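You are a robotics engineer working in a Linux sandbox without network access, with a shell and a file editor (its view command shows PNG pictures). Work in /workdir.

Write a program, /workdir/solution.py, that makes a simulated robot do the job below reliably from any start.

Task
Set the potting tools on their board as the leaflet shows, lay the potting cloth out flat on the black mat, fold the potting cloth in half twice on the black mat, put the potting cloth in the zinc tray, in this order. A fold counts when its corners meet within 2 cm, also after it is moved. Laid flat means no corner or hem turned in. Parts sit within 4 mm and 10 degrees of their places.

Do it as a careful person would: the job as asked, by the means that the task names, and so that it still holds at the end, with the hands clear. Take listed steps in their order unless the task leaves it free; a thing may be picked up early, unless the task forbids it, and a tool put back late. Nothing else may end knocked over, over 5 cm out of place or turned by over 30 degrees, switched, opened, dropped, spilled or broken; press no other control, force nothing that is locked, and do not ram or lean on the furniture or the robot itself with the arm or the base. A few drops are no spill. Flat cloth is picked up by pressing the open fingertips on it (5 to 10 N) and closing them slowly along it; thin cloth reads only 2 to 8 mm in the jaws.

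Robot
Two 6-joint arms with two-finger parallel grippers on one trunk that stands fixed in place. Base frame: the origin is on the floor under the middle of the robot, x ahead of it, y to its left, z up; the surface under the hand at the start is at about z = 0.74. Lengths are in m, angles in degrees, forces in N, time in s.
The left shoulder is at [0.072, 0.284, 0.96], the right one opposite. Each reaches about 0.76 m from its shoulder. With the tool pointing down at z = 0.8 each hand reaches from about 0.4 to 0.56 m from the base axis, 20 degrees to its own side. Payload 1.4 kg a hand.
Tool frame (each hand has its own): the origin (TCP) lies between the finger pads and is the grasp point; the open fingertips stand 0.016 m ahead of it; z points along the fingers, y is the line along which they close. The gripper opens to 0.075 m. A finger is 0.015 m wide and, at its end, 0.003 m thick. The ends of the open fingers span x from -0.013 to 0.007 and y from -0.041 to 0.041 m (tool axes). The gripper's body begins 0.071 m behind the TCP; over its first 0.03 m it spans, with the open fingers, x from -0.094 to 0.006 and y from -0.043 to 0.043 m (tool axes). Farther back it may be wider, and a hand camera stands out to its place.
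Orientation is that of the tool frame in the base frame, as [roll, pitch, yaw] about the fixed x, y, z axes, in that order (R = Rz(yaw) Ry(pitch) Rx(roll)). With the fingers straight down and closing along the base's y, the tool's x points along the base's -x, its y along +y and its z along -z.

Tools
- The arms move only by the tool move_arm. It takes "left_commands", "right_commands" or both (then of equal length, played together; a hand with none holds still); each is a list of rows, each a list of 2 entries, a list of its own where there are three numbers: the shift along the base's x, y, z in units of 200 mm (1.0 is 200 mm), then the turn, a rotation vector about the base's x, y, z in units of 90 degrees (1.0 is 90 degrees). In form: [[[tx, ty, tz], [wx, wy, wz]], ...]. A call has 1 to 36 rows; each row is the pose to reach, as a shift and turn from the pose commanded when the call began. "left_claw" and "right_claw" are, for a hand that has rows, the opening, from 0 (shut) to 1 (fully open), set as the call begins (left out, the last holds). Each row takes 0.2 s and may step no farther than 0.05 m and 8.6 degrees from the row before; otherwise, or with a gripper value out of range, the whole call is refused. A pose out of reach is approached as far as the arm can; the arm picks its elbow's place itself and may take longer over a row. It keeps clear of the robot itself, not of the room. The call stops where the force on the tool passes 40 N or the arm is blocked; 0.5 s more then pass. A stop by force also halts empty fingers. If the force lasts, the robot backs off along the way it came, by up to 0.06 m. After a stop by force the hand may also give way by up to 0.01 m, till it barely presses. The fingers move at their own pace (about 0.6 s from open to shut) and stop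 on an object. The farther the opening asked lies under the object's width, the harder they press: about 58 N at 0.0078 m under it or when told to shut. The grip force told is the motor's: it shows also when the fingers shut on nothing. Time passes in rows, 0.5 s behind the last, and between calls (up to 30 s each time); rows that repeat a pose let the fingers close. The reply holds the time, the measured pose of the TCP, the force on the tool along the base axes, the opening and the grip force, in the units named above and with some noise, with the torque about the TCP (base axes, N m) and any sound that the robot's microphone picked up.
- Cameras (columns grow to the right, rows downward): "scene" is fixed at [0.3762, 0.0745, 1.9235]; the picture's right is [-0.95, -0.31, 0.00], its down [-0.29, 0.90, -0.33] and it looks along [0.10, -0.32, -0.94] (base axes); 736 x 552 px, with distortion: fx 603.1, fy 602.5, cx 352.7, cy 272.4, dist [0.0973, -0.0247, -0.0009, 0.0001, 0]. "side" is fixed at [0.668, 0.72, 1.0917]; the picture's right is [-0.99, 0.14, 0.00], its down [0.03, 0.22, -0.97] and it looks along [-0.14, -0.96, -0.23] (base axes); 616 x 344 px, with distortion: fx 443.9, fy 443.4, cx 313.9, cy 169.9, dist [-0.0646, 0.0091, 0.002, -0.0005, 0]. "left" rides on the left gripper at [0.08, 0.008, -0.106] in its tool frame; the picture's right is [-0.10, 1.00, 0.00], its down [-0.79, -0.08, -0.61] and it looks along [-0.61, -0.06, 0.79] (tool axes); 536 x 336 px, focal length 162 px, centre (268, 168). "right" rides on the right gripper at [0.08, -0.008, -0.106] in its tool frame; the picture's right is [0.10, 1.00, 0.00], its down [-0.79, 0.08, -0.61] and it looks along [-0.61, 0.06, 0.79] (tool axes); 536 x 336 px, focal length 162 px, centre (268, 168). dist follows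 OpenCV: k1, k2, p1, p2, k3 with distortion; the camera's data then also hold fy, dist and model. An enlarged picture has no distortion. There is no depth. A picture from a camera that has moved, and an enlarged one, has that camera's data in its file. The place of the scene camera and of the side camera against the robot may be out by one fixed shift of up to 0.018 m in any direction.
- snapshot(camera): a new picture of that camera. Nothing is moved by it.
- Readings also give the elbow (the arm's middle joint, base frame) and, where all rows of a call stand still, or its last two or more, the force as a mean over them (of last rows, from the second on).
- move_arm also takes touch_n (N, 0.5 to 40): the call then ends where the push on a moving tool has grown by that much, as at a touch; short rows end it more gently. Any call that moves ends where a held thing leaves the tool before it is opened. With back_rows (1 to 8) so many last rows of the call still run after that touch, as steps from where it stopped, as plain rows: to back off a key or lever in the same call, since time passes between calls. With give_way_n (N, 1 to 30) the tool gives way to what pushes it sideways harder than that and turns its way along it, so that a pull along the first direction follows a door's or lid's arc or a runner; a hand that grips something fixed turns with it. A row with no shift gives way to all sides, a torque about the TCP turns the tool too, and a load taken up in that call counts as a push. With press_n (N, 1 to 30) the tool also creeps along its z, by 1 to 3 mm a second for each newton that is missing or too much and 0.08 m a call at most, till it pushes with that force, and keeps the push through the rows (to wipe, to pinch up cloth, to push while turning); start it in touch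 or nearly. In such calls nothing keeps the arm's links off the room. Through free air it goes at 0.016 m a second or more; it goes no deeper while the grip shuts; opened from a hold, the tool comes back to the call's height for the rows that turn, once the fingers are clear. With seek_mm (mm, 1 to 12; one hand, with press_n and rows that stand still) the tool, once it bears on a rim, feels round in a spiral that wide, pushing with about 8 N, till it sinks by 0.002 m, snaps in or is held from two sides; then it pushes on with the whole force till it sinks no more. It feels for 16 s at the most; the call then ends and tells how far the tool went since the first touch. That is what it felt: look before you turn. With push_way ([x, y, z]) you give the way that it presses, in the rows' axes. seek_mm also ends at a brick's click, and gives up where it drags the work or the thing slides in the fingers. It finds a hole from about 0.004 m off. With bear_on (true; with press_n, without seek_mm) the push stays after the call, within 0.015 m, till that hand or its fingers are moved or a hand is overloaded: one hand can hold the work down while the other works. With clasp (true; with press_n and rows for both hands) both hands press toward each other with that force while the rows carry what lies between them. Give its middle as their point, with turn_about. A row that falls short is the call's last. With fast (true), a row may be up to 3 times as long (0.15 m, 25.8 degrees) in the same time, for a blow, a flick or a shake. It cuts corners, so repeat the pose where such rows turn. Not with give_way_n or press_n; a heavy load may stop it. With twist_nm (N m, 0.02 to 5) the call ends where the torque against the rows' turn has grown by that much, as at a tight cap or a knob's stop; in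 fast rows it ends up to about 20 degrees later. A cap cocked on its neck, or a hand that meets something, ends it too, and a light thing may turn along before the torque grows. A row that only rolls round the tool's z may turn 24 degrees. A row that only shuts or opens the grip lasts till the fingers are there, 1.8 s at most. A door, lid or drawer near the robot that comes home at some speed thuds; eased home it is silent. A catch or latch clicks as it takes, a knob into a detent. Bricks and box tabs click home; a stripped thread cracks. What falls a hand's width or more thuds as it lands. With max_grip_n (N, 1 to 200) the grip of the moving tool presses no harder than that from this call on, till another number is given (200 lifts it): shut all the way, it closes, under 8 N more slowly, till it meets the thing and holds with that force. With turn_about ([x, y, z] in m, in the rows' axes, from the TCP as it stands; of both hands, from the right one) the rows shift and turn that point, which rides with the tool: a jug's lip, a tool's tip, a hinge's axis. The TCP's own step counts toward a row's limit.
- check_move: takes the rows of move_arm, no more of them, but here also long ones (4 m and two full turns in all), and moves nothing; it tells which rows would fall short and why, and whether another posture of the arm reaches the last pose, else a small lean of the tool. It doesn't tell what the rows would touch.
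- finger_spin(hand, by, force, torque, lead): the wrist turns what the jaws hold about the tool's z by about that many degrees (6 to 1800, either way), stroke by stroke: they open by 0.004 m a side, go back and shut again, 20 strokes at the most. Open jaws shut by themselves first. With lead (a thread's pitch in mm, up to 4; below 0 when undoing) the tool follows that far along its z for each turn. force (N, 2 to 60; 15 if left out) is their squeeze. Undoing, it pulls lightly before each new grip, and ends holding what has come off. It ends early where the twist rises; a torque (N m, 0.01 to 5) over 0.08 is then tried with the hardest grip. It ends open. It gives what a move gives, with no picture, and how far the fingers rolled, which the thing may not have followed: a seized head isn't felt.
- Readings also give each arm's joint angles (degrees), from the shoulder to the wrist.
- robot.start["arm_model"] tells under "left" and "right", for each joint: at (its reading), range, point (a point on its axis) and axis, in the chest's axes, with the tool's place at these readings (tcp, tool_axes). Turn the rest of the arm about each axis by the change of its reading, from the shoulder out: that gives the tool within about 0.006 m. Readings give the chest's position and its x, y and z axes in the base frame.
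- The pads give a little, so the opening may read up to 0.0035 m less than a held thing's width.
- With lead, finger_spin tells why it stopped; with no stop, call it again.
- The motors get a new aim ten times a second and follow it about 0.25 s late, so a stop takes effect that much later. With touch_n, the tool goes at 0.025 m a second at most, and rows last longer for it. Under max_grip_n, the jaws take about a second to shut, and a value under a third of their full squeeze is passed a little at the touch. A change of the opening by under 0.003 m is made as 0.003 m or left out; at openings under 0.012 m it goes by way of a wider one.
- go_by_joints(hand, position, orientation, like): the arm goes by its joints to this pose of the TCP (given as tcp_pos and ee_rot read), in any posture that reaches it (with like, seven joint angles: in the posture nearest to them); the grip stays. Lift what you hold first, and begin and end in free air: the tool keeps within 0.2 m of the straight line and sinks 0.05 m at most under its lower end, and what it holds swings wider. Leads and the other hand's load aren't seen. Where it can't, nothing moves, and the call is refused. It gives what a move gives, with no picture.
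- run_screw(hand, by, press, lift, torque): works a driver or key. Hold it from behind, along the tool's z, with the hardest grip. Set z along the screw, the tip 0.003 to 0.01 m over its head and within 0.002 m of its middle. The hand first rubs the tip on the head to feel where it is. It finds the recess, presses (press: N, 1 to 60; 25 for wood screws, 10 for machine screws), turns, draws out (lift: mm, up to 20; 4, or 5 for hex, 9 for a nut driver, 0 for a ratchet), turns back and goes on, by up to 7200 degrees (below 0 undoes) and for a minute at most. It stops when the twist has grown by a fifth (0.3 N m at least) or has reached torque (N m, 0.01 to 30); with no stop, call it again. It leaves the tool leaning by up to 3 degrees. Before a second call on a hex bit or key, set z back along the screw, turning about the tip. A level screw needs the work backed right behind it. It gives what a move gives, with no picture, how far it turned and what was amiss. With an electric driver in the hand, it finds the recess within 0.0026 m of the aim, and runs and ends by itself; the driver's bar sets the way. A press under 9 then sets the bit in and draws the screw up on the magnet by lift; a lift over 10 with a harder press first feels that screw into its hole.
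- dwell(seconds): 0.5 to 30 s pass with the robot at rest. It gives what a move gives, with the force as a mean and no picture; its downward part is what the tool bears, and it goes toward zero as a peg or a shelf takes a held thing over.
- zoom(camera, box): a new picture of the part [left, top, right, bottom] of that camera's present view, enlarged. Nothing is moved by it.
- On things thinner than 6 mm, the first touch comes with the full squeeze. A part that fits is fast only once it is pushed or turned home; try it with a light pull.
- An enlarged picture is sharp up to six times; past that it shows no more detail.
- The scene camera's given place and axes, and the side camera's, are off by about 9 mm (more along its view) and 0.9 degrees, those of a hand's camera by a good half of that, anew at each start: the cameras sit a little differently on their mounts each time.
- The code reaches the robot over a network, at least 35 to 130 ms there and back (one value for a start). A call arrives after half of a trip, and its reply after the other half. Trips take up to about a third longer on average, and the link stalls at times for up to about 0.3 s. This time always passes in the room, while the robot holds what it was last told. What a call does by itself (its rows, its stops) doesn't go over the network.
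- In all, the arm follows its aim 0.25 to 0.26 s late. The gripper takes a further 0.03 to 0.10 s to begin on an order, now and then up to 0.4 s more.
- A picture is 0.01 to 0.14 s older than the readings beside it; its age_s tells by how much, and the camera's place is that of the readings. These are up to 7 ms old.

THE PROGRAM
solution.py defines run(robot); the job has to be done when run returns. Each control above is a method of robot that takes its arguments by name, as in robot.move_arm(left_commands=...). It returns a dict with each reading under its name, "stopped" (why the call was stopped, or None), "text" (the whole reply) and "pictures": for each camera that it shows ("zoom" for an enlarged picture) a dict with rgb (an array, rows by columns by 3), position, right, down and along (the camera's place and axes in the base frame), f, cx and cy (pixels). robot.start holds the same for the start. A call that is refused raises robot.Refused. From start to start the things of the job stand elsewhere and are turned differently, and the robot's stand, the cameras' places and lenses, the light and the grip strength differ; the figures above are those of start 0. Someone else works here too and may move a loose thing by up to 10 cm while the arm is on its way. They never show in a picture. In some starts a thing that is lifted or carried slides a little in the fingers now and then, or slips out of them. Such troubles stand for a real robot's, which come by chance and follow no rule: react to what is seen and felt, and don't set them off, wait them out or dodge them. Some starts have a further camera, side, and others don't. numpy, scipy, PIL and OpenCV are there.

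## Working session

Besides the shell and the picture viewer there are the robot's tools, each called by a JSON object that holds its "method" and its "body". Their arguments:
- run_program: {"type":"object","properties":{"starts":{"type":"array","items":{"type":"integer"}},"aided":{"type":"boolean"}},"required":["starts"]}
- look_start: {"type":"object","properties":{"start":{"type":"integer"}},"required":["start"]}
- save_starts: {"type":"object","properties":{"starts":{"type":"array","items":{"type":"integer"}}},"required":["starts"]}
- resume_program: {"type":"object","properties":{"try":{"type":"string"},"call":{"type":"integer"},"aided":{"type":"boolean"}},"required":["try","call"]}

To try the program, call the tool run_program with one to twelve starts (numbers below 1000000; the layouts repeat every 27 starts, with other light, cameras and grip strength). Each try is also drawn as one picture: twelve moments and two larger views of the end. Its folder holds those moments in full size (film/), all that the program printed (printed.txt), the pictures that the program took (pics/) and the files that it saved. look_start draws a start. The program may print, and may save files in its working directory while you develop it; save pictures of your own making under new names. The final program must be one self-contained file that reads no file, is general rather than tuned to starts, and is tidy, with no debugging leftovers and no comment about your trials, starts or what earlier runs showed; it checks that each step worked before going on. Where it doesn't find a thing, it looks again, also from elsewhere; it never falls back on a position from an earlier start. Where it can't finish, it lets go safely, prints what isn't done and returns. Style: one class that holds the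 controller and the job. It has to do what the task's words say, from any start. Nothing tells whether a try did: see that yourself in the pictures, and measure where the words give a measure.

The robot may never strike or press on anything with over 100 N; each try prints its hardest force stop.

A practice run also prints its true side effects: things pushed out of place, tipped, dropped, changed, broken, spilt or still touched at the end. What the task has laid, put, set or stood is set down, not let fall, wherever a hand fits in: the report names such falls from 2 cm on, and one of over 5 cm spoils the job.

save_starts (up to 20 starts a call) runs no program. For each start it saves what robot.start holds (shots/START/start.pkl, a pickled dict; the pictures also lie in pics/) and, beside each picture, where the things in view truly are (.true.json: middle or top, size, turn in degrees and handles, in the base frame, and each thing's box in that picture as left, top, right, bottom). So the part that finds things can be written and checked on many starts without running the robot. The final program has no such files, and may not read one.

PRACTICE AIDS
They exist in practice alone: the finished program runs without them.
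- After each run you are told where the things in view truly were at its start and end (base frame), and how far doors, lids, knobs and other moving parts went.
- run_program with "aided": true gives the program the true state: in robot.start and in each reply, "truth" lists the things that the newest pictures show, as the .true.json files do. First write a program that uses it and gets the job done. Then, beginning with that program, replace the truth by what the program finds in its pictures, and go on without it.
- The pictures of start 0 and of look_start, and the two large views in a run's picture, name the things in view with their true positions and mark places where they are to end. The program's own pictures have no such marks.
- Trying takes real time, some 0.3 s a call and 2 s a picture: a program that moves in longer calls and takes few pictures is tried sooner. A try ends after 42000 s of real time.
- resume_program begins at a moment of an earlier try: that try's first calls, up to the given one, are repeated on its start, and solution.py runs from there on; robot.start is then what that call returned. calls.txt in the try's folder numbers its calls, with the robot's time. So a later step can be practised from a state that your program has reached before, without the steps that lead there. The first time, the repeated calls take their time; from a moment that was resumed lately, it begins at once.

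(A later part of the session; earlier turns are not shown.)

```bash
cd /workdir && cat src/f_items.py
```

```text
# ---------------------------------------------------------------- the potting tools

def lathed(profile, sides=32):
    """Corner points of a body turned about z; the profile lists heights and radii in mm."""
    angles = (np.arange(sides) + 0.5) * 2 * math.pi / sides
    return np.array([[r * math.cos(a), r * math.sin(a), z] for z, r in profile for a in angles]) / 1000


def lying(points):
    return points[:, [2, 0, 1]]


def flat_head(outline, thick):
    """Corner points of a tool's head from half of its outline, in mm."""
    return np.array([[x, s * y, z * thick / 2] for x, y in outline for s in (1, -1) for z in (1, -1)]) / 1000


def wires(*lines):
    """Convex pieces of wire along polylines, in mm."""
    return [np.vstack([box_corners(p, 1.1) for p in ends]) / 1000 for line in lines for ends in zip(line, line[1:])]


def stands(T):
    return T[2, 2] > 0.5


def spout_turned(cam, T):
    """A bottle's pose turned to where its spout shows as a dark line; in doubt it keeps its heading or the opposite one."""
    angles = np.radians(np.arange(0, 360, 3))
    turns = np.array([slid(T, [0, 0, a]) for a in angles])
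    middle = project(cam, placed(turns, np.linspace(SPOUT[:6].mean(0), SPOUT[6:].mean(0), 8)[2:] - BOTTLE_GRIP * UP))
    across = np.diff(middle[:, [0, -1]], axis=1)[..., ::-1] * [1, -1]
    across *= 0.0042 * cam.f[0] / norm(apply(T, SPOUT[0] - BOTTLE_GRIP * UP) - cam.T[:3, 3]) / (np.linalg.norm(across, axis=2, keepdims=True) + 1e-9)
    line, *sides = (np.log(sample(cam.image, middle + s * across).mean(2) + 8) for s in (0, 1, -1))
    scores = ndimage.gaussian_filter1d(np.clip(np.minimum(*sides) - line, 0, 0.8).mean(1), 1.5, mode="wrap")
    return turns[(scores + np.exp(-(np.sin(angles) / 0.1) ** 2) * (0.17 + 0.03 * np.cos(angles))).argmax()]


def head_turned(cam, T):
    """A tool's pose turned end for end if its shaft shows at the other end of the handle."""
    def streaks(P):
        strip = apply(P, box_grid((0.051, 0), (0.008, 0.012), 0.001)).reshape(17, -1, 3)
        return np.abs(np.diff(np.log(sample(cam.image, project(cam, strip)).mean((0, 2)) + 8))).sum()

    return max(T, slid(T, [0, 0, math.pi]), key=streaks)


def kit_item(name, seat, parts, **traits):
    """A thing made of convex (colour, points) parts; the first is the one by which it is found."""
    item = NS(name=name, seat=pose(p=seat), parts=[NS(colour=c, points=p) for c, p in parts], solids=[], **traits)
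    points = []
    for part in item.parts:
        low, high = part.points.min(0), part.points.max(0)
        half = (high - low) / 2
        radius = half[:2].min() * item.upright
        item.solids.append(solid(pose(p=low + half), half - [radius, radius, 0], radius))
        lattice = np.array(list(itertools.product(*(np.linspace(a, b, math.ceil((b - a) / 0.02) + 1) for a, b in zip(low, high)))))
        points.append(lattice - np.maximum(distance_to(item.solids[-1], lattice), 0)[:, None]
                      * np.array([unit((p - low - half) * [1, 1, 0]) for p in lattice]))
    item.bulk = np.concatenate(points)
    return item


def upright(name, step, well, parts, grip_height, width, force, pointed=lambda cam, T: T):
    """A round thing; its frame lies on its axis, at the height where it is gripped."""
    grasps = [pose(R, 0.003 * R[:, 0]) for yaw in np.radians(np.arange(0, 360, 15))
              for R in (hand_axes(yaw, lean) for lean in np.radians([-26, -14, 0, 12, 24, 33, 42, 52]))]
    raising = [pose(TOPPLED.T @ hand_axes(math.pi * (lean > 0), lean)) for lean in np.radians([-33, -29, -25, 34, 38, 42, 46])]
    parts = [(colour, points - grip_height * UP) for colour, points in parts]
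    return kit_item(name, [*well, grip_height - WELL_DEPTH], parts, step=step, upright=True, rest=grip_height, width=width, force=force,
                    opening=width + 0.014, sway=0.17, grasps=np.array(grasps), raising=np.array(raising), tilts=np.eye(4)[None], pointed=pointed)


def hand_tool(name, step, head, blade, eighths=(0, 1, -1, 2), head_colour="grey+black"):
    """A tool with an eight-sided handle; its frame lies in the middle of that, with x toward its head.

    Its blade shows by which of these eighths of a turn it lies rolled over."""
    tag = name.split()[0]
    grasps = [pose(R, [0.008, 0, -GRIP_DEPTH + abs(R[2, 0]) * 0.006] - R @ FINGERTIP) for yaw in (0, math.pi)
              for R in (hand_axes(yaw, lean) for lean in np.radians(np.arange(-24, 41, 8)))]
    parts = [("pale" if tag == "white" else tag, lying(lathed([(-39, 7), (-36, 9.74), (36, 9.74), (39, 7)], 8)))]
    parts += [(head_colour, head[0])] + [(None, points) for points in head[1:]]
    tilts = [pose(turn([a, 0, 0]), 0.011 * abs(a) * UP) for a in np.radians([0, -7, 7, -13, 13, -18, 18])]
    return kit_item(name, [SLOT_X, TAGS[tag] + 0.001, 0.009 - SLOT_DEPTH], parts, step=step, upright=False, rest=0.009, width=0.018, force=25,
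                    opening=0.029, sway=0.42, grasps=np.array(grasps), tilts=np.array(tilts), pointed=head_turned,
                    blade=NS(parts=[NS(colour=head_colour, points=points) for points in blade]), eighths=eighths)


def shaft(end):
    return lying(lathed([(41, 1.9), (end, 1.9)], 8))


WELL_DEPTH, SLOT_DEPTH = 0.012, 0.006
RIB, RIB_WIDTH = np.array([SLOT_X - 0.024, -0.009, -0.004]), 0.02
BOTTLE_GRIP, GRIP_DEPTH = 0.061, 0.004
TOPPLED, NEARLY_RAISED = turn([0, math.pi / 2, 0]), pose(turn([0, 0.19, 0]), 0.003 * UP)
BRISTLES = flat_head([(62, 8), (99, 11), (102, 0)], 5)
SPOUT = np.vstack([lying(lathed([(1, 2)], 6)) + [0, 0, 0.1145], lying(lathed([(19, 1.8)], 6)) + [0, 0, 0.1235]])
# The number after each name is its step on the leaflet.
KIT = [
    upright("air blower", 2, (0.041, 0.136), [
        ("orange", lathed([(13, 17), (18, 20.3), (23, 22.5), (30, 24.2), (39, 24.6), (48, 24.0), (55, 21.5), (73, 7.3)])),
        ("black", lathed([(0, 17.5), (13, 17.5)])), ("black", lathed([(73, 7.3), (82, 3)], 12)),
        ("black", lathed([(82, 3), (111, 1.7)], 8))], 0.046, 0.049, 10),
    upright("squeeze bottle", 2, (-0.043, 0.136), [
        ("grey", lathed([(0, 19.5), (2.5, 21), (64, 21), (80, 11)])), ("black", lathed([(80, 11), (91, 11), (97, 3)], 16)),
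        ("black", lathed([(97, 2), (112, 2)], 6)), ("black", SPOUT)], BOTTLE_GRIP, 0.042, 10, spout_turned),
    upright("twine spool", 3, (0.041, 0.066), [
        ("tan", lathed([(45, 19), (50, 19)])), ("tan", lathed([(5, 17.7), (45, 17.7)])), ("tan", lathed([(0, 19), (5, 19)]))],
        0.036, 0.036, 16),
    upright("powder tub", 3, (-0.043, 0.066), [
        ("green", lathed([(36.3, 25), (46, 25), (47, 24)])), ("green+grey", lathed([(0, 23), (2, 23.8), (36.3, 24.2)]))],
        0.036, 0.05, 14),
    hand_tool("white fork", 4, [shaft(72), flat_head([(72, 7), (107, 7)], 2)], [flat_head([(71, 2), (76, 7), (106, 6.3)], 2)]),
    hand_tool("purple dibber", 4, [shaft(90), shaft(103)], [], (0,)),
    hand_tool("blue brush", 5, [BRISTLES, flat_head([(39, 8), (62, 8)], 6)], [BRISTLES], head_colour="wood+tan"),
    hand_tool("yellow rake", 5, [shaft(74), flat_head([(74, 13), (104, 13)], 18) + [0, 0, 0.003]],
              wires(*([(76, 0, 0), (87, y, 0), (100, y, 0), (104, y, 10)] for y in (-10, 0, 10))), (0, 1, -1, 2, -2, 3, -3, 4)),
    hand_tool("red spade", 5, [shaft(59), flat_head([(60, 11), (106, 11)], 3)], [flat_head([(61, 11), (93, 11), (107, 2.5)], 2)]),
]


def convex_outline(cam, T, part):
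    """The part's corner points that make its outline in this camera, in order, and their pixels."""
    pixels = project(cam, apply(T, part.points)).astype(np.float32)
    hull = cv2.convexHull(pixels, returnPoints=False)[:, 0]
    return part.points[hull], pixels[hull]


def silhouette(cam, T, item, step=0.0025):
    """The stretches of an item's coloured parts' outlines that its other parts leave in view."""
    eye = apply(inverse(T), cam.T[:3, 3])
    outlines = [convex_outline(cam, T, part) for part in item.parts]
    edges = []
    for part, (corners, _) in zip(item.parts, outlines):
        if part.colour is None:
            continue
        sides = np.roll(corners, -1, 0) - corners
        lengths = np.linalg.norm(np.cross(sides, unit(corners[0] - eye)), axis=1) + 1e-9
        at = np.arange(step / 2, lengths.sum(), step)
        k = np.searchsorted(lengths.cumsum(), at)
        points = corners[k] + sides[k] * (1 - (lengths.cumsum()[k] - at) / lengths[k])[:, None]
        tangents, normals = sides[k] / np.linalg.norm(sides[k], axis=1)[:, None], np.cross(sides[k], points - eye)
        normals /= (np.linalg.norm(normals, axis=1) * np.sign(((points - part.points.mean(0)) * normals).sum(1)))[:, None]
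        beside, shown = project(cam, apply(T, points + 0.0008 * normals)), np.ones(len(points), bool)
        for other, (_, hull) in zip(item.parts, outlines):
            in_front = norm(other.points.mean(0) - eye) < norm(part.points.mean(0) - eye)
            if other is not part and (in_front or (other.colour or "-")[:5] == part.colour[:5]):
                shown &= [cv2.pointPolygonTest(hull, tuple(u), False) < 0 for u in beside.tolist()]
        edges.append(edge(points[shown], normals[shown], part.colour, tangents=tangents[shown]))
    return [e for e in edges if len(e.points)]


def outline_scores(cam, edges, poses, depth):
    """How well an outline shows at each of the poses, judged at this depth on either side of it."""
    total, weight = np.zeros(len(poses)), 1e-9
    for e in edges:
        image, rarity = likeness(cam, e.inside), np.exp(4 * (e.normals @ e.normals.T - 1)).sum(1) ** -0.8
        rarity *= math.sqrt(len(rarity)) / rarity.sum() * (1 if e is edges[0] else 0.6)
        weight += rarity.sum()
        for i in range(0, len(poses), 8000):
            inner, outer = (project(cam, placed(poses[i:i + 8000], e.points + s * depth * e.normals)) for s in (-1, 1))
            total[i:i + 8000] += stands_out(*(sample(m, side) for m in (image, cam.image) for side in (inner, outer))) @ rarity
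    return total / weight


def poses_round(T, axes, ranges, steps):
    """A lattice of poses round one: turns about its origin, then shifts, along the axes."""
    counts = [round(r / s) if s else 0 for r, s in zip(ranges, steps)]
    v = np.array(list(itertools.product(*(range(-n, n + 1) for n in counts)))) * steps
    poses = np.tile(T, (len(v), 1, 1))
    poses[:, :3, :3] = Rotation.from_rotvec(v[:, :3] @ axes.T).as_matrix() @ T[:3, :3]
    poses[:, :3, 3] += v[:, 3:] @ axes.T
    return poses


def match_item(cam, item, poses, steps, axes=np.eye(3), doubt=lambda poses: 0.0):
    """The pose where an item's outline shows best, less the doubt about it, sought in a lattice with these steps and refined."""
    steps, scores, best = np.array(steps), np.zeros(len(poses)), []
    kinds = np.unique(poses[:, :3, :3].round(1).reshape(-1, 9), axis=0, return_inverse=True)[1].ravel()
    for kind in range(kinds.max() + 1):
        alike = poses[kinds == kind]
        scores[kinds == kind] = outline_scores(cam, silhouette(cam, alike[len(alike) // 2], item, 0.007), alike, 0.6 * steps[3])
    scores -= doubt(poses)
    while len(best) < 8 and scores.max() > -9:
        best.append(poses[scores.argmax()])
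        scores[np.linalg.norm(poses[:, :3, 3] - best[-1][:3, 3], axis=1) < steps[3] * (0.5 + 0.5 * len(best))] = -9
    for steps in (steps / 2, steps / 4):
        trials = np.array([poses_round(T, axes, steps, steps) for T in best])
        scores = np.array([outline_scores(cam, silhouette(cam, T, item, 0.004), t, max(0.001, 0.7 * steps[3])) - doubt(t)
                           for T, t in zip(best, trials)])
        best = trials[np.arange(len(best)), scores.argmax(1)]
    return best[scores.max(1).argmax()]


def fit_item(cam, item, T, spread, axes=np.eye(3), start=None):
    """Fits an item's pose to a picture; the spread is of its turn and shift from T along the axes. Quality runs from 0 to 1."""
    def moved(v):
        return nudged(T, np.r_[axes @ v[:3], axes @ v[3:]])

    def views(v):
        return [(cam, moved(v), lambda: silhouette(cam, moved(v), item), None)]

    scale = 0.001 * cam.f[0] / apply(inverse(cam.T), T[:3, 3])[2]
    start = None if start is None else (pose_change(T, start)[::-1] @ axes).ravel()
    fit = fit_outlines(views, spread, [math.ceil(r * scale) for r in (1.6, 1, 0.6)], start, max(0.8, 0.4 * scale))
    fit.pose = moved(fit.v)
    fit.quality = (fit.share + outline_scores(cam, silhouette(cam, fit.pose, item), fit.pose[None], 0.0015)[0]) / 2
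    return fit


def spot_item(cam, item, T, spread, axes=np.eye(3)):
    """Seeks and fits an item round a pose; the spread is of its turn and shift along the axes."""
    def doubt(poses):
        turns = Rotation.from_matrix(poses[:, :3, :3] @ T[:3, :3].T).as_rotvec()
        return 0.02 * ((np.hstack([turns @ axes, (poses[:, :3, 3] - T[:3, 3]) @ axes]) / spread) ** 2).sum(1)

    spread, steps = np.array(spread), np.repeat([0.09, 0.003], 3)
    steps[spread < 0.4 * steps] = 0
    found = match_item(cam, item, poses_round(T, axes, 2.7 * spread, steps), steps, axes, doubt)
    return max((fit_item(cam, item, T, spread, axes, start) for start in (found, T)), key=lambda f: f.quality - doubt(f.pose[None])[0])


def rolled(angle):
    return pose(turn([angle, 0, 0]))


def roll_scores(cam, item, T):
    """How sharply the outline of a tool's blade shows for each of the ways in which the tool may lie."""
    scores = []
    for P in (T @ rolled(k * math.pi / 4) for k in item.eighths):
        edges, poses = silhouette(cam, P, item.blade, 0.001), poses_round(P, T[:3, :3], [0, 0, 0.02, 0.002, 0, 0], [0, 0, 0.004, 0.001, 0, 0])
        inner, outer = (sample(cam.image, project(cam, placed(poses, np.vstack([e.points + depth * e.normals for e in edges]))))
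                        for depth in (-0.0004, 0.0004))
        step = np.linalg.norm((inner - outer) / (inner + outer + 60), axis=2)
        scores.append((step / (step + 0.1)).mean(1).max())
    return np.array(scores)


def squashed(item, closing, gap):
    """An item as it looks when jaws that close along this axis of its own have pressed it to their gap."""
    main, by = item.parts[0], min(0.0, (gap + 0.001) / item.width - 1)
    main = NS(colour=main.colour, points=main.points + by * np.outer(main.points @ closing, closing))
    return NS(**{**vars(item), "parts": [main] + item.parts[1:]})


def pale_bar(cam, poses):
    """How clearly a handle shows at each of the poses that is lighter or warmer than the ground on all its sides."""
    if "warmth" not in cam.maps:
        cam.maps["warmth"] = cv2.blur(cam.tones[..., 2] + 2 * (cam.tones[..., 0] - cam.tones[..., 1]), (3, 3))
    axis, scores = box_grid((0, 0), (0.03, 0), 0.01), []
    ends = np.array([[-0.047, 0, 0], [0.048, 0.008, 0], [0.048, -0.008, 0]])
    for i in range(0, len(poses), 8000):
        top, *round_it = (project(cam, placed(poses[i:i + 8000], points)) for points in (axis + 0.005 * UP, axis + [0, 0.015, 0], axis - [0, 0.015, 0], ends))
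        inner, left, right, beyond = (sample(cam.maps["warmth"], pixels) for pixels in (top, *round_it))
        sides = (np.clip((inner - np.maximum(left, right)) / 0.12, 0, 1) * sample(likeness(cam, "pale"), top)).mean(1)
        scores.append(sides * (0.4 + 0.6 * np.clip((inner[:, [0, -1, -1]] - beyond) / 0.12, 0, 1).mean(1)))
    return np.concatenate(scores)


def fit_from_afar(cam, item, T):
    """Fits an item that rests at about this pose, and tells which way it points."""
    spread = np.array([1e-4, 1e-4, 1e-4 if item.upright and stands(T) else 0.05, 0.003, 0.003, 1e-4])
    fit = fit_item(cam, item, T, spread)
    fit = fit_item(cam, item, item.pointed(cam, fit.pose) if stands(T) else fit.pose, spread)
    if item.parts[0].colour == "pale":
        fit.quality = 0.6 * fit.quality + 0.4 * pale_bar(cam, fit.pose[None])[0]
    return fit


def seek_item(cam, item, ground, known, toppled=False):
    """Seeks an item over the ground (n x 3) where it may be; gives its fit, or None. A round one keeps its known heading."""
    colour, base = item.parts[0].colour, TOPPLED if toppled else np.eye(3)
    places = ground + (item.width / 2 if toppled else item.rest) * UP
    if len(places):
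        places = places[sample(likeness(cam, colour), project(cam, places + item.parts[0].points.mean(0) * (not toppled))[None])[0] > 0.4]
    if not len(places):
        return None
    yaws = np.arange(0, 360, 20) if toppled else [0] if item.upright else np.arange(-90, 90, 7.5)
    poses = level_poses(places, heading(known[:, 0]) + np.radians(yaws), base)
    groups = [poses]
    if colour == "pale":
        groups, poses = [], poses[np.argsort(-pale_bar(cam, poses))[:600]]
        while len(poses) and len(groups) < 4:
            near = np.linalg.norm(poses[:, :3, 3] - poses[0, :3, 3], axis=1) < 0.035
            groups, poses = groups + [poses[near][:12]], poses[~near]
    steps = [0, 0, 0.35 if toppled else 0.14 * (not item.upright), 0.004, 0.004, 0]
    return max((fit_from_afar(cam, item, match_item(cam, item, group, steps)) for group in groups), key=lambda fit: fit.quality)


def better(fit, other):
    """The better of two fits of an item, either of which may be None; it takes more to believe that it has toppled."""
    return max((f for f in (fit, other) if f), key=lambda f: f.quality + 0.06 * stands(f.pose), default=None)


STAND_OFF, LIFT_Z = pose(p=[0, 0, -0.07]), TABLE_Z + 0.04
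# How far out and up a carried item may leave its direct, low way.
DETOURS = np.array(sorted(itertools.product(np.arange(-7, 6) * 0.035, np.arange(6) * 0.027), key=norm))


def balls_at(points, radius):
    return np.column_stack([points, np.full(len(points), radius)])


def cheapest_route(costs, detours):
    """Which detour to take at each step, from none to none, by their costs (steps x detours); and the total."""
    change = np.linalg.norm(detours[:, None] - detours, axis=2)
    change = 3 * change + 100 * (change > 0.066)
    totals, backs = costs[0] + 100 * (np.arange(len(detours)) > 0), []
    for row in costs[1:]:
        backs.append((totals + change).argmin(1))
        totals = (totals + change).min(1) + row
    route = [0]
    for back in backs[::-1]:
        route.insert(0, back[route[0]])
    return route, float(totals[0])
```

```bash
cd /workdir && sed -n 200,215p src/k_items.py && cat src/g_arms.py
```

```text
        """What it costs a hand to come to an item and to leave it, for item poses that stand on one level."""
        T, floor = places @ grasps, self.floor_under(places[0, :3, 3])
        lifted = self.eased(hand, pose(p=0.04 * UP) @ T, item.sway)
        stations = np.concatenate([T, T @ blend(np.eye(4), STAND_OFF, 0.5), T @ STAND_OFF, self.hover_over(hand, T), lifted])
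        slack, room = self.pose_quality(hand, stations, item.opening, (item.name, "table", OTHER[hand], "board" * int(floor == BOARD_Z)))
        body = hand_balls(item.opening)
        body = body[body[:, 2] < -0.025]
        slack, room = slack.reshape(5, -1).min(0), room.reshape(5, -1).min(0)
        room = np.minimum(room, (placed(T, body[:, :3])[..., 2] - body[:, 3]).min(1) - floor - 0.004)
        reach = np.linalg.norm(T[:, :2, 3] - SHOULDER[hand][:2], axis=1)
        return ((1.5 if item.upright else 5) * (1 + T[:, 2, 2]) + 4 * np.maximum(reach - 0.5, 0) + 5 * np.maximum(0.25 - slack, 0)
                + 100 * np.maximum(0.02 - room, 0) + 50 * ((slack < 0.03) | (room < 0.001)))

    def best_tilts(self, hand, item, P, grasps, dislike=12):
        """For each grasp, the cost of access to an item's pose, and that pose rolled as suits the hand best."""
        cost = self.access_cost(hand, item, np.repeat(P @ item.tilts, len(grasps), 0), np.tile(grasps, (len(item.tilts), 1, 1)))


class PottingJob:
    """Drives the two arms through the whole job."""

    def __init__(self, robot):
        self.robot = robot
        self.reading = robot.start
        self.errors = {h: np.zeros(len(ERROR_SPREAD)) for h in HANDS}
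        self.band = {h: np.tile(FRICTION_BAND, (2, 1)) for h in HANDS}
        self.aim = {h: self.motor_angles(h) for h in HANDS}
        self.sense = {h: np.zeros(6) for h in HANDS}
        self.aim_lost = dict.fromkeys(HANDS, True)
        self.gains = {name: colour_gain(p["rgb"]) for name, p in robot.start["pictures"].items()}
        self.scene, self.scene_pose = camera_of(robot.start["pictures"]["scene"]), None
        self.mat = self.board = self.tray = None
        self.poses, self.rolls, self.handled, self.seated, self.decoys = {}, {}, set(), set(), []
        self.ground, self.heap, self.homes = None, [], {}

    # ------------------------------------------------------------ moving

    def motor_angles(self, hand):
        return solve_arm(hand, read_pose(self.reading, hand))[0]

    def where(self, hand):
        return true_pose(hand, self.errors[hand], self.motor_angles(hand), self.sense[hand])

    def gap(self, hand):
        return self.reading[hand + "_finger_gap"]

    def angles_for(self, hand, T):
        """Motor angles that put the tool at these true poses, backlash aside, and their slack."""
        q, slack = solve_arm(hand, pose(p=-self.errors[hand][16:19]) @ T)
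        q = q - joint_errors(self.errors[hand], q, 0.0)
        return q, np.minimum(slack + 0.07 * (slack > 0), np.minimum(q - JOINT_LOW, JOINT_HIGH - q).min(-1))

    def aims_along(self, hand, path):
        """Motor aims that lead each joint along a path through its friction band and backlash."""
        anchor, sense = self.motor_angles(hand), self.sense[hand].copy()
        play = self.errors[hand][6:12]
        lag = self.aim[hand] - anchor
        anchor = anchor + play * sense
        aims, senses = [], []
        for q in path:
            moving = np.abs(q - anchor) > 0.0015
            way = np.sign(q - anchor)
            band = np.where(way > 0, *self.band[hand]) * friction_load(q)
            stuck = np.clip(lag * way, band, 1.6 * band) if len(path) == 1 else band
            lag, sense, anchor = np.where(moving, way * stuck, lag), np.where(moving, way, sense), np.where(moving, q, anchor)
            aims.append(np.clip(anchor - play * sense + lag, JOINT_LOW, JOINT_HIGH))
            senses.append(sense)
        return aims, senses

    def regain_aim(self, hand):
        """Aims the motors where they stand: a stop or a pressing move leaves their aim unknown."""
        self.aim[hand], self.aim_lost[hand] = self.motor_angles(hand), False
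        try:
            self.reading = self.robot.go_by_joints(hand=hand, position=self.reading[hand + "_tcp_pos"], like=self.reading[hand + "_joint angles"],
                                                   orientation=self.reading[hand + "_ee_rot"])
        except self.robot.Refused:
            self.aim_lost[hand] = True

    def next_rows(self, goals, stretch):
        """Takes as many motor aims off the list as make one call; gives the rows and the last aims."""
        last = {h: self.aim[h] for h in goals[0]}
        origins = {h: tool_pose(h, q) for h, q in last.items()}
        rows, before = {h: [] for h in last}, {h: np.zeros((2, 3)) for h in last}
        for _ in range(36):
            for parts in itertools.count(1):
                aims = {h: q + (goals[0][h] - q) / parts for h, q in last.items()}
                row = {h: pose_change(origins[h], tool_pose(h, q)) for h, q in aims.items()}
                if all((np.linalg.norm(row[h] - before[h], axis=1) <= stretch * ROW_LIMITS).all() for h in last):
                    break
            last, before = aims, row
            for h in last:
                rows[h].append((row[h] / ROW_UNITS[:, None]).tolist())
            if parts == 1:
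                goals.pop(0)
            if not goals or max(norm(r[1]) for r in row.values()) > 2.4:
                break
        return rows, last

    def play(self, paths, claws=None, still=1, free=False, **options):
        """Runs joint paths of one or both hands together; returns why it was stopped, or None."""
        for h in paths:
            if self.aim_lost[h] and "press_n" not in options:
                self.regain_aim(h)
        plans = {h: self.aims_along(h, p) for h, p in paths.items()}
        goals = [{h: plans[h][0][min(i, len(p) - 1)] for h, p in paths.items()} for i in range(max(map(len, paths.values())) + still)]
        start, stopped = {h: self.motor_angles(h) for h in paths}, None
        while goals and not stopped:
            rows, aims = self.next_rows(goals, 3 if options.get("fast") else 1)
            call = {h + "_commands": r for h, r in rows.items()}
            call.update({h + "_claw": float(np.clip(gap / FULL_GAP, 0, 1)) for h, gap in (claws or {}).items()})
            self.reading, claws = self.robot.move_arm(**call, **options), None
            self.aim.update(aims)
            stopped = self.reading["stopped"] or ("blocked" if shortfall(self.reading) > 0.03 else None)
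        for h in paths:
            q, sense = self.motor_angles(h), plans[h][1][-1]
            self.aim_lost[h] = bool(stopped or "press_n" in options or self.aim_lost[h])
            moved = np.abs(q - start[h]) > 0.003
            self.sense[h] = np.where(moved, np.sign(q - start[h]) if stopped else sense, self.sense[h])
            if free and still and not self.aim_lost[h]:
                self.learn_friction(h, [start[h], *paths[h]], sense)
        return stopped

    def learn_friction(self, hand, path, sense):
        """Follows how far each joint trails its aim, up and down, after it has moved slowly through free air."""
        q = self.motor_angles(hand)
        slow = ((q - path[0]) * sense > 0.006) & (np.abs(path[-1] - path[-2]) < 0.06)
        seen = np.clip((self.aim[hand] - q) * sense / friction_load(q), 0.2 * FRICTION_BAND, 2.2 * FRICTION_BAND)
        self.band[hand] += 0.25 * np.array([slow & (sense > 0), slow & (sense < 0)]) * (seen - self.band[hand])

    def line(self, hand, goal, step=0.04, start=None):
        """Joint path of a straight move, one entry for each 0.2 s."""
        start = self.where(hand) if start is None else start
        count = math.ceil(max(norm(goal[:3, 3] - start[:3, 3]) / step, norm(turn_of(inverse(start) @ goal)) / 0.13, 1e-9))
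        return list(self.angles_for(hand, np.array([blend(start, goal, (i + 1) / count) for i in range(count)]))[0])

    def swing(self, hand, goal, start=None):
        """Joint path with all joints turning evenly to these motor angles."""
        start = self.motor_angles(hand) if start is None else start
        poses = [tool_pose(hand, start + (goal - start) * s) for s in np.linspace(0, 1, 9)]
        steps = [inverse(A) @ B for A, B in zip(poses, poses[1:])]
        count = math.ceil(8 * max(max(norm(S[:3, 3]) / 0.045, norm(turn_of(S)) / 0.136) for S in steps) + 1e-9)
        return [start + (goal - start) * (i + 1) / count for i in range(count)]

    def settle(self, hand, goal, within=0.0012, tries=4):
        """Nudges the tool until it rests at a pose, its height less strictly."""
        for _ in range(tries):
            shift, twist = pose_change(self.where(hand), goal)
            if (norm(shift * [1, 1, 0.4]) < within and norm(twist) < 0.02) or self.play({hand: [self.angles_for(hand, goal)[0]]}):
                break

    # ------------------------------------------------------------ looking

    def picture(self, name, box=None):
        """A developed picture with the camera at its best known pose and the robot blanked out."""
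        if box is None:
            cam = camera_of(self.robot.snapshot(camera=name)["pictures"][name])
            if self.gains.get(name) is None:
                self.gains[name] = colour_gain(cam.rgb)
        else:
            cam = camera_of(self.robot.zoom(camera=name, box=[int(round(b)) for b in box])["pictures"]["zoom"])
        if name in HANDS:
            cam.angles, cam.sense = solve_arm(name, cam.T @ inverse(MOUNT[name]))[0], self.sense[name].copy()
            cam.T = true_pose(name, self.errors[name], cam.angles, cam.sense) @ true_mount(name, self.errors[name])
        elif self.scene_pose is not None:
            cam.T = self.scene_pose
        gain = self.gains[name]
        return cover(develop(cam, np.ones(3) if gain is None else gain), self.robot_mask(cam, name))

    def pixels_of(self, name, points):
        """Where points would show in a camera's whole picture, and that picture's size."""
        if name in HANDS:
            return project(NS(T=self.where(name) @ true_mount(name, self.errors[name]), **HAND_LENS), points), 2 * HAND_LENS["c"] + 1
        return project(moved_camera(self.scene, self.scene_pose), points), np.array(self.scene.rgb.shape[1::-1])

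    def zoom_on(self, name, points):
        """An enlarged picture that holds these points."""
        pixels, size = self.pixels_of(name, np.reshape(points, (-1, 3)))
        return self.picture(name, [*np.clip(pixels.min(0), 0, size - 30), *np.clip(pixels.max(0), 30, size)])

    def lookouts(self):
        """Takes each hand in turn to places high over the table and yields it there, for a look from elsewhere."""
        for hand in HANDS:
            for q in self.calibration_poses(hand, 3):
                self.play({hand: self.way_to(hand, q)}, still=3, free=True)
                yield hand
            self.park()

    def robot_mask(self, cam, name):
        mask = np.zeros(cam.rgb.shape[:2], np.uint8)
        paint_hull(mask, cam, box_corners(*PLATFORM))
        for hand in HANDS:
            T = cam.T @ inverse(true_mount(hand, self.errors[hand])) if hand == name else self.where(hand)
            for block in hand_blocks(self.gap(hand)):
                paint_hull(mask, cam, apply(T, block))
            if hand != name:
                joints = np.vstack([SHOULDER[hand] - 0.08 * UP, arm_joints(hand, self.motor_angles(hand))])
                for a, b in zip(joints, joints[1:]):
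                    paint_hull(mask, cam, np.vstack([box_corners(a, 0.035), box_corners(b, 0.035)]))
        return cv2.dilate(mask, np.ones((5, 5), np.uint8))

    def survey(self):
        """Finds mat, board and tray in the scene camera and fits that camera's pose to them; tells whether it could."""
        cam = self.picture("scene")
        mat, board = find_mat(cam)[0], find_board(cam)[0]
        if mat is None or board is None:
            return False

        def views(v):
            c, b = moved_camera(cam, nudged(cam.T, v)), slid(board, v[9:])
            return [(c, slid(mat, v[6:9]), MAT_EDGES, None), (c, b, lambda: board_edges(c, b), None)]

        fit = fit_outlines(views, [0.015] * 3 + [0.012] * 3 + [0.02, 0.02, 0.05] * 2, (8, 5, 3, 2))
        self.scene_pose, self.mat, self.board = nudged(cam.T, fit.v), slid(mat, fit.v[6:9]), slid(board, fit.v[9:])
        self.tray = find_tray(moved_camera(cam, self.scene_pose))[0]
        log('survey %.2f' % fit.share)  # DEV
        return self.tray is not None and fit.share > 0.3

    def sight_landmarks(self, hand, cam, reaches):
        """Fits the pose of a hand's camera to the mat and the board."""
        T = true_pose(hand, self.errors[hand], cam.angles, cam.sense) @ true_mount(hand, self.errors[hand])

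        def views(v):
            c = moved_camera(cam, nudged(T, v))
            return [(c, self.mat, MAT_EDGES, None), (c, self.board, lambda: board_edges(c, self.board), None)]

        fit = fit_outlines(views, np.repeat([0.06, 0.02], 3), reaches)
        return NS(hand=hand, angles=cam.angles, sense=cam.sense, covariance=fit.covariance, from_mat=inverse(self.mat) @ nudged(T, fit.v))

    def calibration_poses(self, hand, count):
        """Well spread postures, high over the table, from which the hand camera sees the mat's edges."""
        rng = np.random.default_rng(0)
        rim = apply(self.mat, MAT_EDGES[0].points[::6])
        options = []
        for _ in range(1500):
            p = np.r_[self.mat[:2, 3] + rng.uniform(-0.42, 0.42, 2), rng.uniform(0.94, 1.02)]
            out = heading(p - SHOULDER[hand])
            T = pose(hand_axes(out + rng.uniform(-1.6, 1.6), rng.uniform(0, 0.7), out + rng.uniform(-1.2, 1.2)), p)
            q, slack = solve_arm(hand, T)
            if slack < 0.1 or p[0] < 0.27 or SIDE[hand] * p[1] < -0.2 or abs(out) > 1.3 or not self.clear_of_leaflet(p, 0.14):
                continue
            v = apply(inverse(T @ MOUNT[hand]), rim)
            n = v[:, :2] / np.maximum(v[:, 2:], 1e-3)
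            seen = (np.abs(n[:, 0]) < 1.6) & (np.abs(n[:, 1]) < 1.0) & ((n[:, 1] < -0.1) | (np.abs(n[:, 0]) > 0.8))
            options.append((seen.mean(), q))
        options = np.array([q for _, q in sorted(options, key=lambda o: -o[0])[:max(3 * count, len(options) // 2)]])
        chosen, scale = [options[0]], np.array([1.5, 1.5, 1.0, 1.0, 1.5, 0.6])
        while len(chosen) < count:
            chosen.append(options[np.min([np.linalg.norm((options - c) * scale, axis=1) for c in chosen], 0).argmax()])
        route = [min(chosen, key=lambda q: q[0])]
        while len(route) < count:
            route.append(min((q for q in chosen if not any(q is r for r in route)), key=lambda q: np.abs(q - route[-1]).max()))
        return route

    def clear_of_leaflet(self, p, margin):
        return True if self.board is None else (apply(inverse(self.table_frame()), p)[0] < 0.27 - margin + 0.05)

    def table_frame(self):
        """The mat's pose turned so that its x points from the robot toward the back of the table."""
        across = unit(self.board[:2, 3] - self.tray[:2, 3])
        yaw = heading(self.mat[:, 0])
        yaw += round(wrap(heading(across) - math.pi / 2 - yaw) / (math.pi / 2)) * math.pi / 2
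        return flat_pose(*self.mat[:3, 3], yaw)

    def fit_arms(self, sightings, tips):
        """Fits both arms' errors and the place of the surveyed table to the hand cameras' poses and fingertip pixels."""
        size = len(ERROR_SPREAD)
        spread = np.r_[ERROR_SPREAD, ERROR_SPREAD, 0.025, 0.025, 0.02]
        noise = np.diag([0.004 ** 2] * 3 + [0.001 ** 2] * 3)
        whiten = [np.linalg.inv(np.linalg.cholesky(s.covariance + noise)) for s in sightings]

        def misses(w):
            errors, mat = dict(zip(HANDS, (w * spread)[:-3].reshape(2, size))), slid(self.mat, (w * spread)[-3:])
            mounts = {h: true_mount(h, errors[h]) for h in HANDS}
            out = [(project(NS(T=mounts[h], **HAND_LENS), TIP_CORNERS) - tips[h]).ravel() / 0.3 for h in HANDS]
            for s, W in zip(sightings, whiten):
                model = true_pose(s.hand, errors[s.hand], s.angles, s.sense) @ mounts[s.hand]
                out.append(W @ pose_change(mat @ s.from_mat, model)[::-1].ravel())
            return np.concatenate([w] + [miss / (1 + miss @ miss / 40) ** 0.35 for miss in out])

        start = np.r_[self.errors["left"], self.errors["right"], 0, 0, 0] / spread
        result = optimize.least_squares(misses, start, method="lm", xtol=1e-4, ftol=1e-4)
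        v = result.x * spread
        move = slid(self.mat, v[-3:]) @ inverse(self.mat)
        self.errors = dict(zip(HANDS, v[:-3].reshape(2, size)))
        self.scene_pose, self.mat, self.board, self.tray = (move @ T for T in (self.scene_pose, self.mat, self.board, self.tray))
        self.tip_miss = result.fun[len(spread):len(spread) + 8] * 0.3  # DEV
        return np.linalg.norm(result.fun[len(spread) + 8:].reshape(-1, 6), axis=1)

    def calibrate(self):
        """Each hand looks at the table from several postures; that gives its arm's errors and the scene camera's."""
        views = {hand: [] for hand in HANDS}
        for hand in HANDS:
            for q in self.calibration_poses(hand, 9):
                self.play({hand: self.swing(hand, q)}, still=4, free=True)
                views[hand].append(self.picture(hand))
            self.park([hand])
            self.gains[hand] = np.median([g for g in (colour_gain(cam.rgb) for cam in views[hand]) if g is not None], 0)
            for cam in views[hand]:
                cover(develop(cam, self.gains[hand]), cam.covered)
        tips = {hand: fingertip_pixels(hand, views[hand]) for hand in HANDS}
        for reaches in ((30, 20, 12, 7, 4, 2), (8, 4, 2)):
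            sightings = [self.sight_landmarks(hand, cam, reaches) for hand in HANDS for cam in views[hand]]
            misses = self.fit_arms(sightings, tips)
        log('calib %.1f' % misses.max())  # DEV
```

```bash
cd /workdir && cat t64.py && cat exp/plib.py exp/p1.py exp/r1.py && cat src/r_job.py && cat ed.py
```

```text
exec(open('t29.py').read().split("if __name__")[0]);VERB=False
j,t=setup(5)
for it in KIT[:4]:
  for xy in ((.589,.16),(.3,-.15),(.5,0)):
    o=[]
    for yaw in range(0,360,45):
        P=pose(turn(np.radians(yaw)*UP)@TOPPLED,[*xy,MAT_Z+it.width/2]);keep=j.poses[it.name];j.poses[it.name]=P
        tk=min(j.best_tilts(h,it,P,it.raising)[0].min() for h in HANDS);m=j.plan_move(it);j.poses[it.name]=keep
        o.append('%.0f:%s'%(tk,'-' if m is None else '%.0f'%m.cost))
    print(it.name,xy,*o)
import traceback
VIEWS=[]
def tcloth(j): return j.robot.truth.get('potting cloth') if hasattr(j.robot,'truth') else None
def keepv(j,v,tag,**more):
    k='%03d_%s'%(len(VIEWS),tag);VIEWS.append(k)
    pickle.dump(dict(origin=v.origin,tones=v.tones.astype(np.float16),unk=np.packbits(v.unk),rgb=cv2.imencode('.png',v.rgb)[1],truth=tcloth(j),mat=j.mat,tmat=getattr(j.robot,'truth',{}).get('black mat'),scene=j.scene_pose,**more),open('v_%s.pkl'%k,'wb'));return k
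def tshort(j):
    t=tcloth(j)
    if not t: return ''
    C=np.array(t['own_corners']);return 'open %.2f tshort %s z %s'%(t['lies_open'],np.round(376-np.linalg.norm(C-np.roll(C,1,0),axis=1)*1e3).astype(int).tolist(),np.round(C[:,2]*1e3-742).astype(int).tolist())
def dev_smooth(j,v,s,astray):
    log('SMOOTH',keepv(j,v,'smooth'),'share %.3f flaw %.0f astray %.0f'%(v.share,s.flaw*1e3,astray*1e3),*[np.round(x*1e3).astype(int).tolist() for x in (s.missing,s.notches,s.short,s.slack[:2])],tshort(j),'t %.0f'%j.reading['clock'])
def dev_round(j,v,g):
    log('ROUND',keepv(j,v,'round',marks=[x.point for x in (g or {}).values()]),'share %.2f'%v.share,g and {h:'%.1f'%x.corner.own for h,x in g.items()},tshort(j),'t %.0f n %d'%(j.reading['clock'],j.robot.n))
def dev_near(j,near,view,point): keepv(j,near,'near',point=point)
def dev_hang(j): pass
def dev_laid(j):
    j.robot.snapshot(camera='left');log('   laid',pairs(j))
def pairs(j):
    t=tcloth(j)
    if not t: return ''
    C=np.array(t['own_corners']);return {'%d%d'%(a,b):np.round((C[b]-C[a])*1e3).astype(int).tolist() for a,b in itertools.combinations(range(4),2) if norm(C[a]-C[b])<.12}
def dev_place(j,p): j.flat_truth=true_corners(j).copy();log('   fold: grip %d mid %s way %d %s'%(np.degrees(heading(p.grip.u)),p.middle,np.degrees(heading(p.way)),np.round(p.parts,1)),'tilt',[round(np.degrees(np.arcsin(abs(p.plans[h][-1][2,1])))) for h in HANDS])
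def dev_ridge(j,view,place,shifts):
    ref=keepv(j,view,'ref');C0=np.array(j.flat_truth);g=place.grip
    for h in HANDS:
        p=g.middle+SIDE[h]*g.reach*g.u;v=j.look_at_cloth(h,p,.2)
        if v: keepv(j,v,'lift',hand=h,T=j.where(h),ref=ref,point=p,way=place.way,shift=shifts[h],u=g.u)
    log('   hems moved',np.round((true_corners(j)-C0)[:,:2]@place.way*1e3))
def folded_view(j,tag,near=None):
    j.park();j.track_furniture(j.picture('scene'));v=j.look_at_cloth('scene',near);w=j.look_at_cloth('scene',v.middle,.24 if v.share>.35 else .16)
    log('FOLD',keepv(j,w,tag),'share %.3f'%w.share,pairs(j),'top',(tcloth(j) or {}).get('top_z'),'t %.0f n %d'%(j.reading['clock'],j.robot.n));return w
def offset(j): return j.mat[:2,3]-np.array(j.robot.truth['black mat']['top'][:2]) if 'black mat' in j.robot.truth else np.zeros(2)
def tpose(j,n):
    t=j.robot.truth.get(n);return t and (np.round(np.array(t['centre'][:2])*1e3).tolist(),t['yaw'])
def guarded(f,*a):
    try: return f(*a)
    except Exception: log('CRASH',traceback.format_exc()[-900:])
def dev_strip(j,v,s,flaw,here,best): log('STRIP',keepv(j,v,'strip'),'share %.3f flaw %.0f'%(v.share,flaw*1e3),*[np.round(x*1e3).astype(int).tolist() for x in (s.sides,s.ragged,s.skew)],'facing %d here %.1f/%.1f best %.1f/%.1f swing %d by %s'%(np.degrees(heading(s.facing)),here.cost,here.grip,best.cost,best.grip,np.degrees(best.swing),best.middle-s.middle),pairs(j))
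def dev_tray(j,v,m): log('TRAYED',keepv(j,v,'tray'),'share %.3f margin %.0f'%(v.share,m*1e3),pairs(j),'t %.0f n %d'%(j.reading['clock'],j.robot.n))
def dev_packet(j,v,P,swing): log('PACKET',keepv(j,v,'packet'),'share %.3f'%v.share,np.round(P.sides*1e3).astype(int).tolist(),'swing %d'%np.degrees(swing),pairs(j))
def tray_name(j): return 'zinc tray' if 'zinc tray' in j.robot.truth else 'kit tray'
def dev_stage(j,name,arg=None):
    j.stage=(name,arg)
    if name=='items':
        log('ITEMS',[dev_seat(j,it)[5:] for it in KIT],'intr %.3f %.3f'%(j.intrusion(j.board,BOARD_HALF),j.intrusion(j.tray,TRAY_HALF)),j.strayed('board'),j.strayed('tray'))
    if name in('fold1','fold2'):
        v=folded_view(j,name);sidepic(j,name,np.r_[v.middle,MAT_Z],.13)
    checkpoint(j,name);times(j)
def dev_done(j):
    j.picture('scene');log('END',[dev_seat(j,it)[5:] for it in KIT],j.strayed('board'),j.strayed('tray'),pairs(j));times(j)
def run(robot):
    j=PottingJob(Counted(robot));j.keep=0
    log('UNDONE',guarded(j.perform));guarded(dev_done,j)
def run(robot):
    j=PottingJob(Counted(robot));j.keep=1
    guarded(body,j);guarded(dev_done,j)
def body(j):
    global rolled
    j.take_bearings();j.clear_board();log('BOARD',j.strayed('board'));checkpoint(j,'cleared')
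    y=j.mat[1,3];sab={} if y<-.2 else {'air blower':1,'powder tub':1,'yellow rake':1,'white fork':-1} if y<.1 else {'squeeze bottle':1,'red spade':-1,'blue brush':1} if y<.17 else {'twine spool':1,'squeeze bottle':-1,'yellow rake':-1}
    real,check,bring=rolled,j.check_roll,j.bring_item
    def bad(item):
        global rolled
        if item.name not in sab: return bring(item)
        j.rolls[item.name]=sab.pop(item.name)
        if item.upright: rolled=lambda a:shifted(real(a*(1.75 if 'tub' in item.name else 1.3)),-.004*UP)
        m=j.plan_move(item);rolled=real;j.rolls.pop(item.name);log('SABOTAGE',item.name,m and dev_move(m))
        if m:
            j.park([OTHER[m.hand]]);g=j.pick_item(item,m)
            if g is not None and j.deliver(item,m,g) and not item.upright: j.rolls[item.name]=0
    j.bring_item=bad
    log('TOOLS',j.set_tools());log('RETURN',j.return_furniture())

    # ------------------------------------------------------------ the job

    def take_bearings(self):
        """Finds mat, board and tray and measures the arms against them; tells whether it found them."""
        self.park()
        if not any(self.survey() for _ in range(3)):
            return False
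        self.calibrate()
        self.review()
        return True

    def fill_board(self):
        self.clear_board()
        return self.set_tools()

    def put_cloth_away(self):
        """Lays the cloth out, folds it twice and puts it in the tray; it begins anew where a step has not worked."""
        self.clear_tray()
        dev_stage(self, 'items')  # DEV
        for _ in range(4):
            closed = self.fold_once()
            creases = None if closed is None else self.fold_again(closed)
            if creases is not None and self.stow_cloth(creases):
                return True
        return False

    def perform(self):
        """Takes the steps in their order until one fails; gives those that are not done."""
        steps = {"finding mat, board and tray": self.take_bearings, "setting the tools on their board": self.fill_board,
                 "laying out and folding the cloth and putting it in the tray": self.put_cloth_away}
        undone = list(itertools.dropwhile(lambda name: steps[name](), steps))
        if self.homes and not self.return_furniture():
            undone.append("putting board and tray back in their places")
        self.park()
        return undone
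def sub(f,a,b,n=1):
    s=open('/workdir/'+f).read();assert s.count(a)>=1 and (n==0 or s.count(a)==n),(f,s.count(a),a[:60]);open('/workdir/'+f,'w').write(s.replace(a,b))
def between(f,a,b,new):
    s=open('/workdir/'+f).read();i=s.index(a);k=len(s) if b is None else s.index(b,i);open('/workdir/'+f,'w').write(s[:i]+new+s[k:])
```

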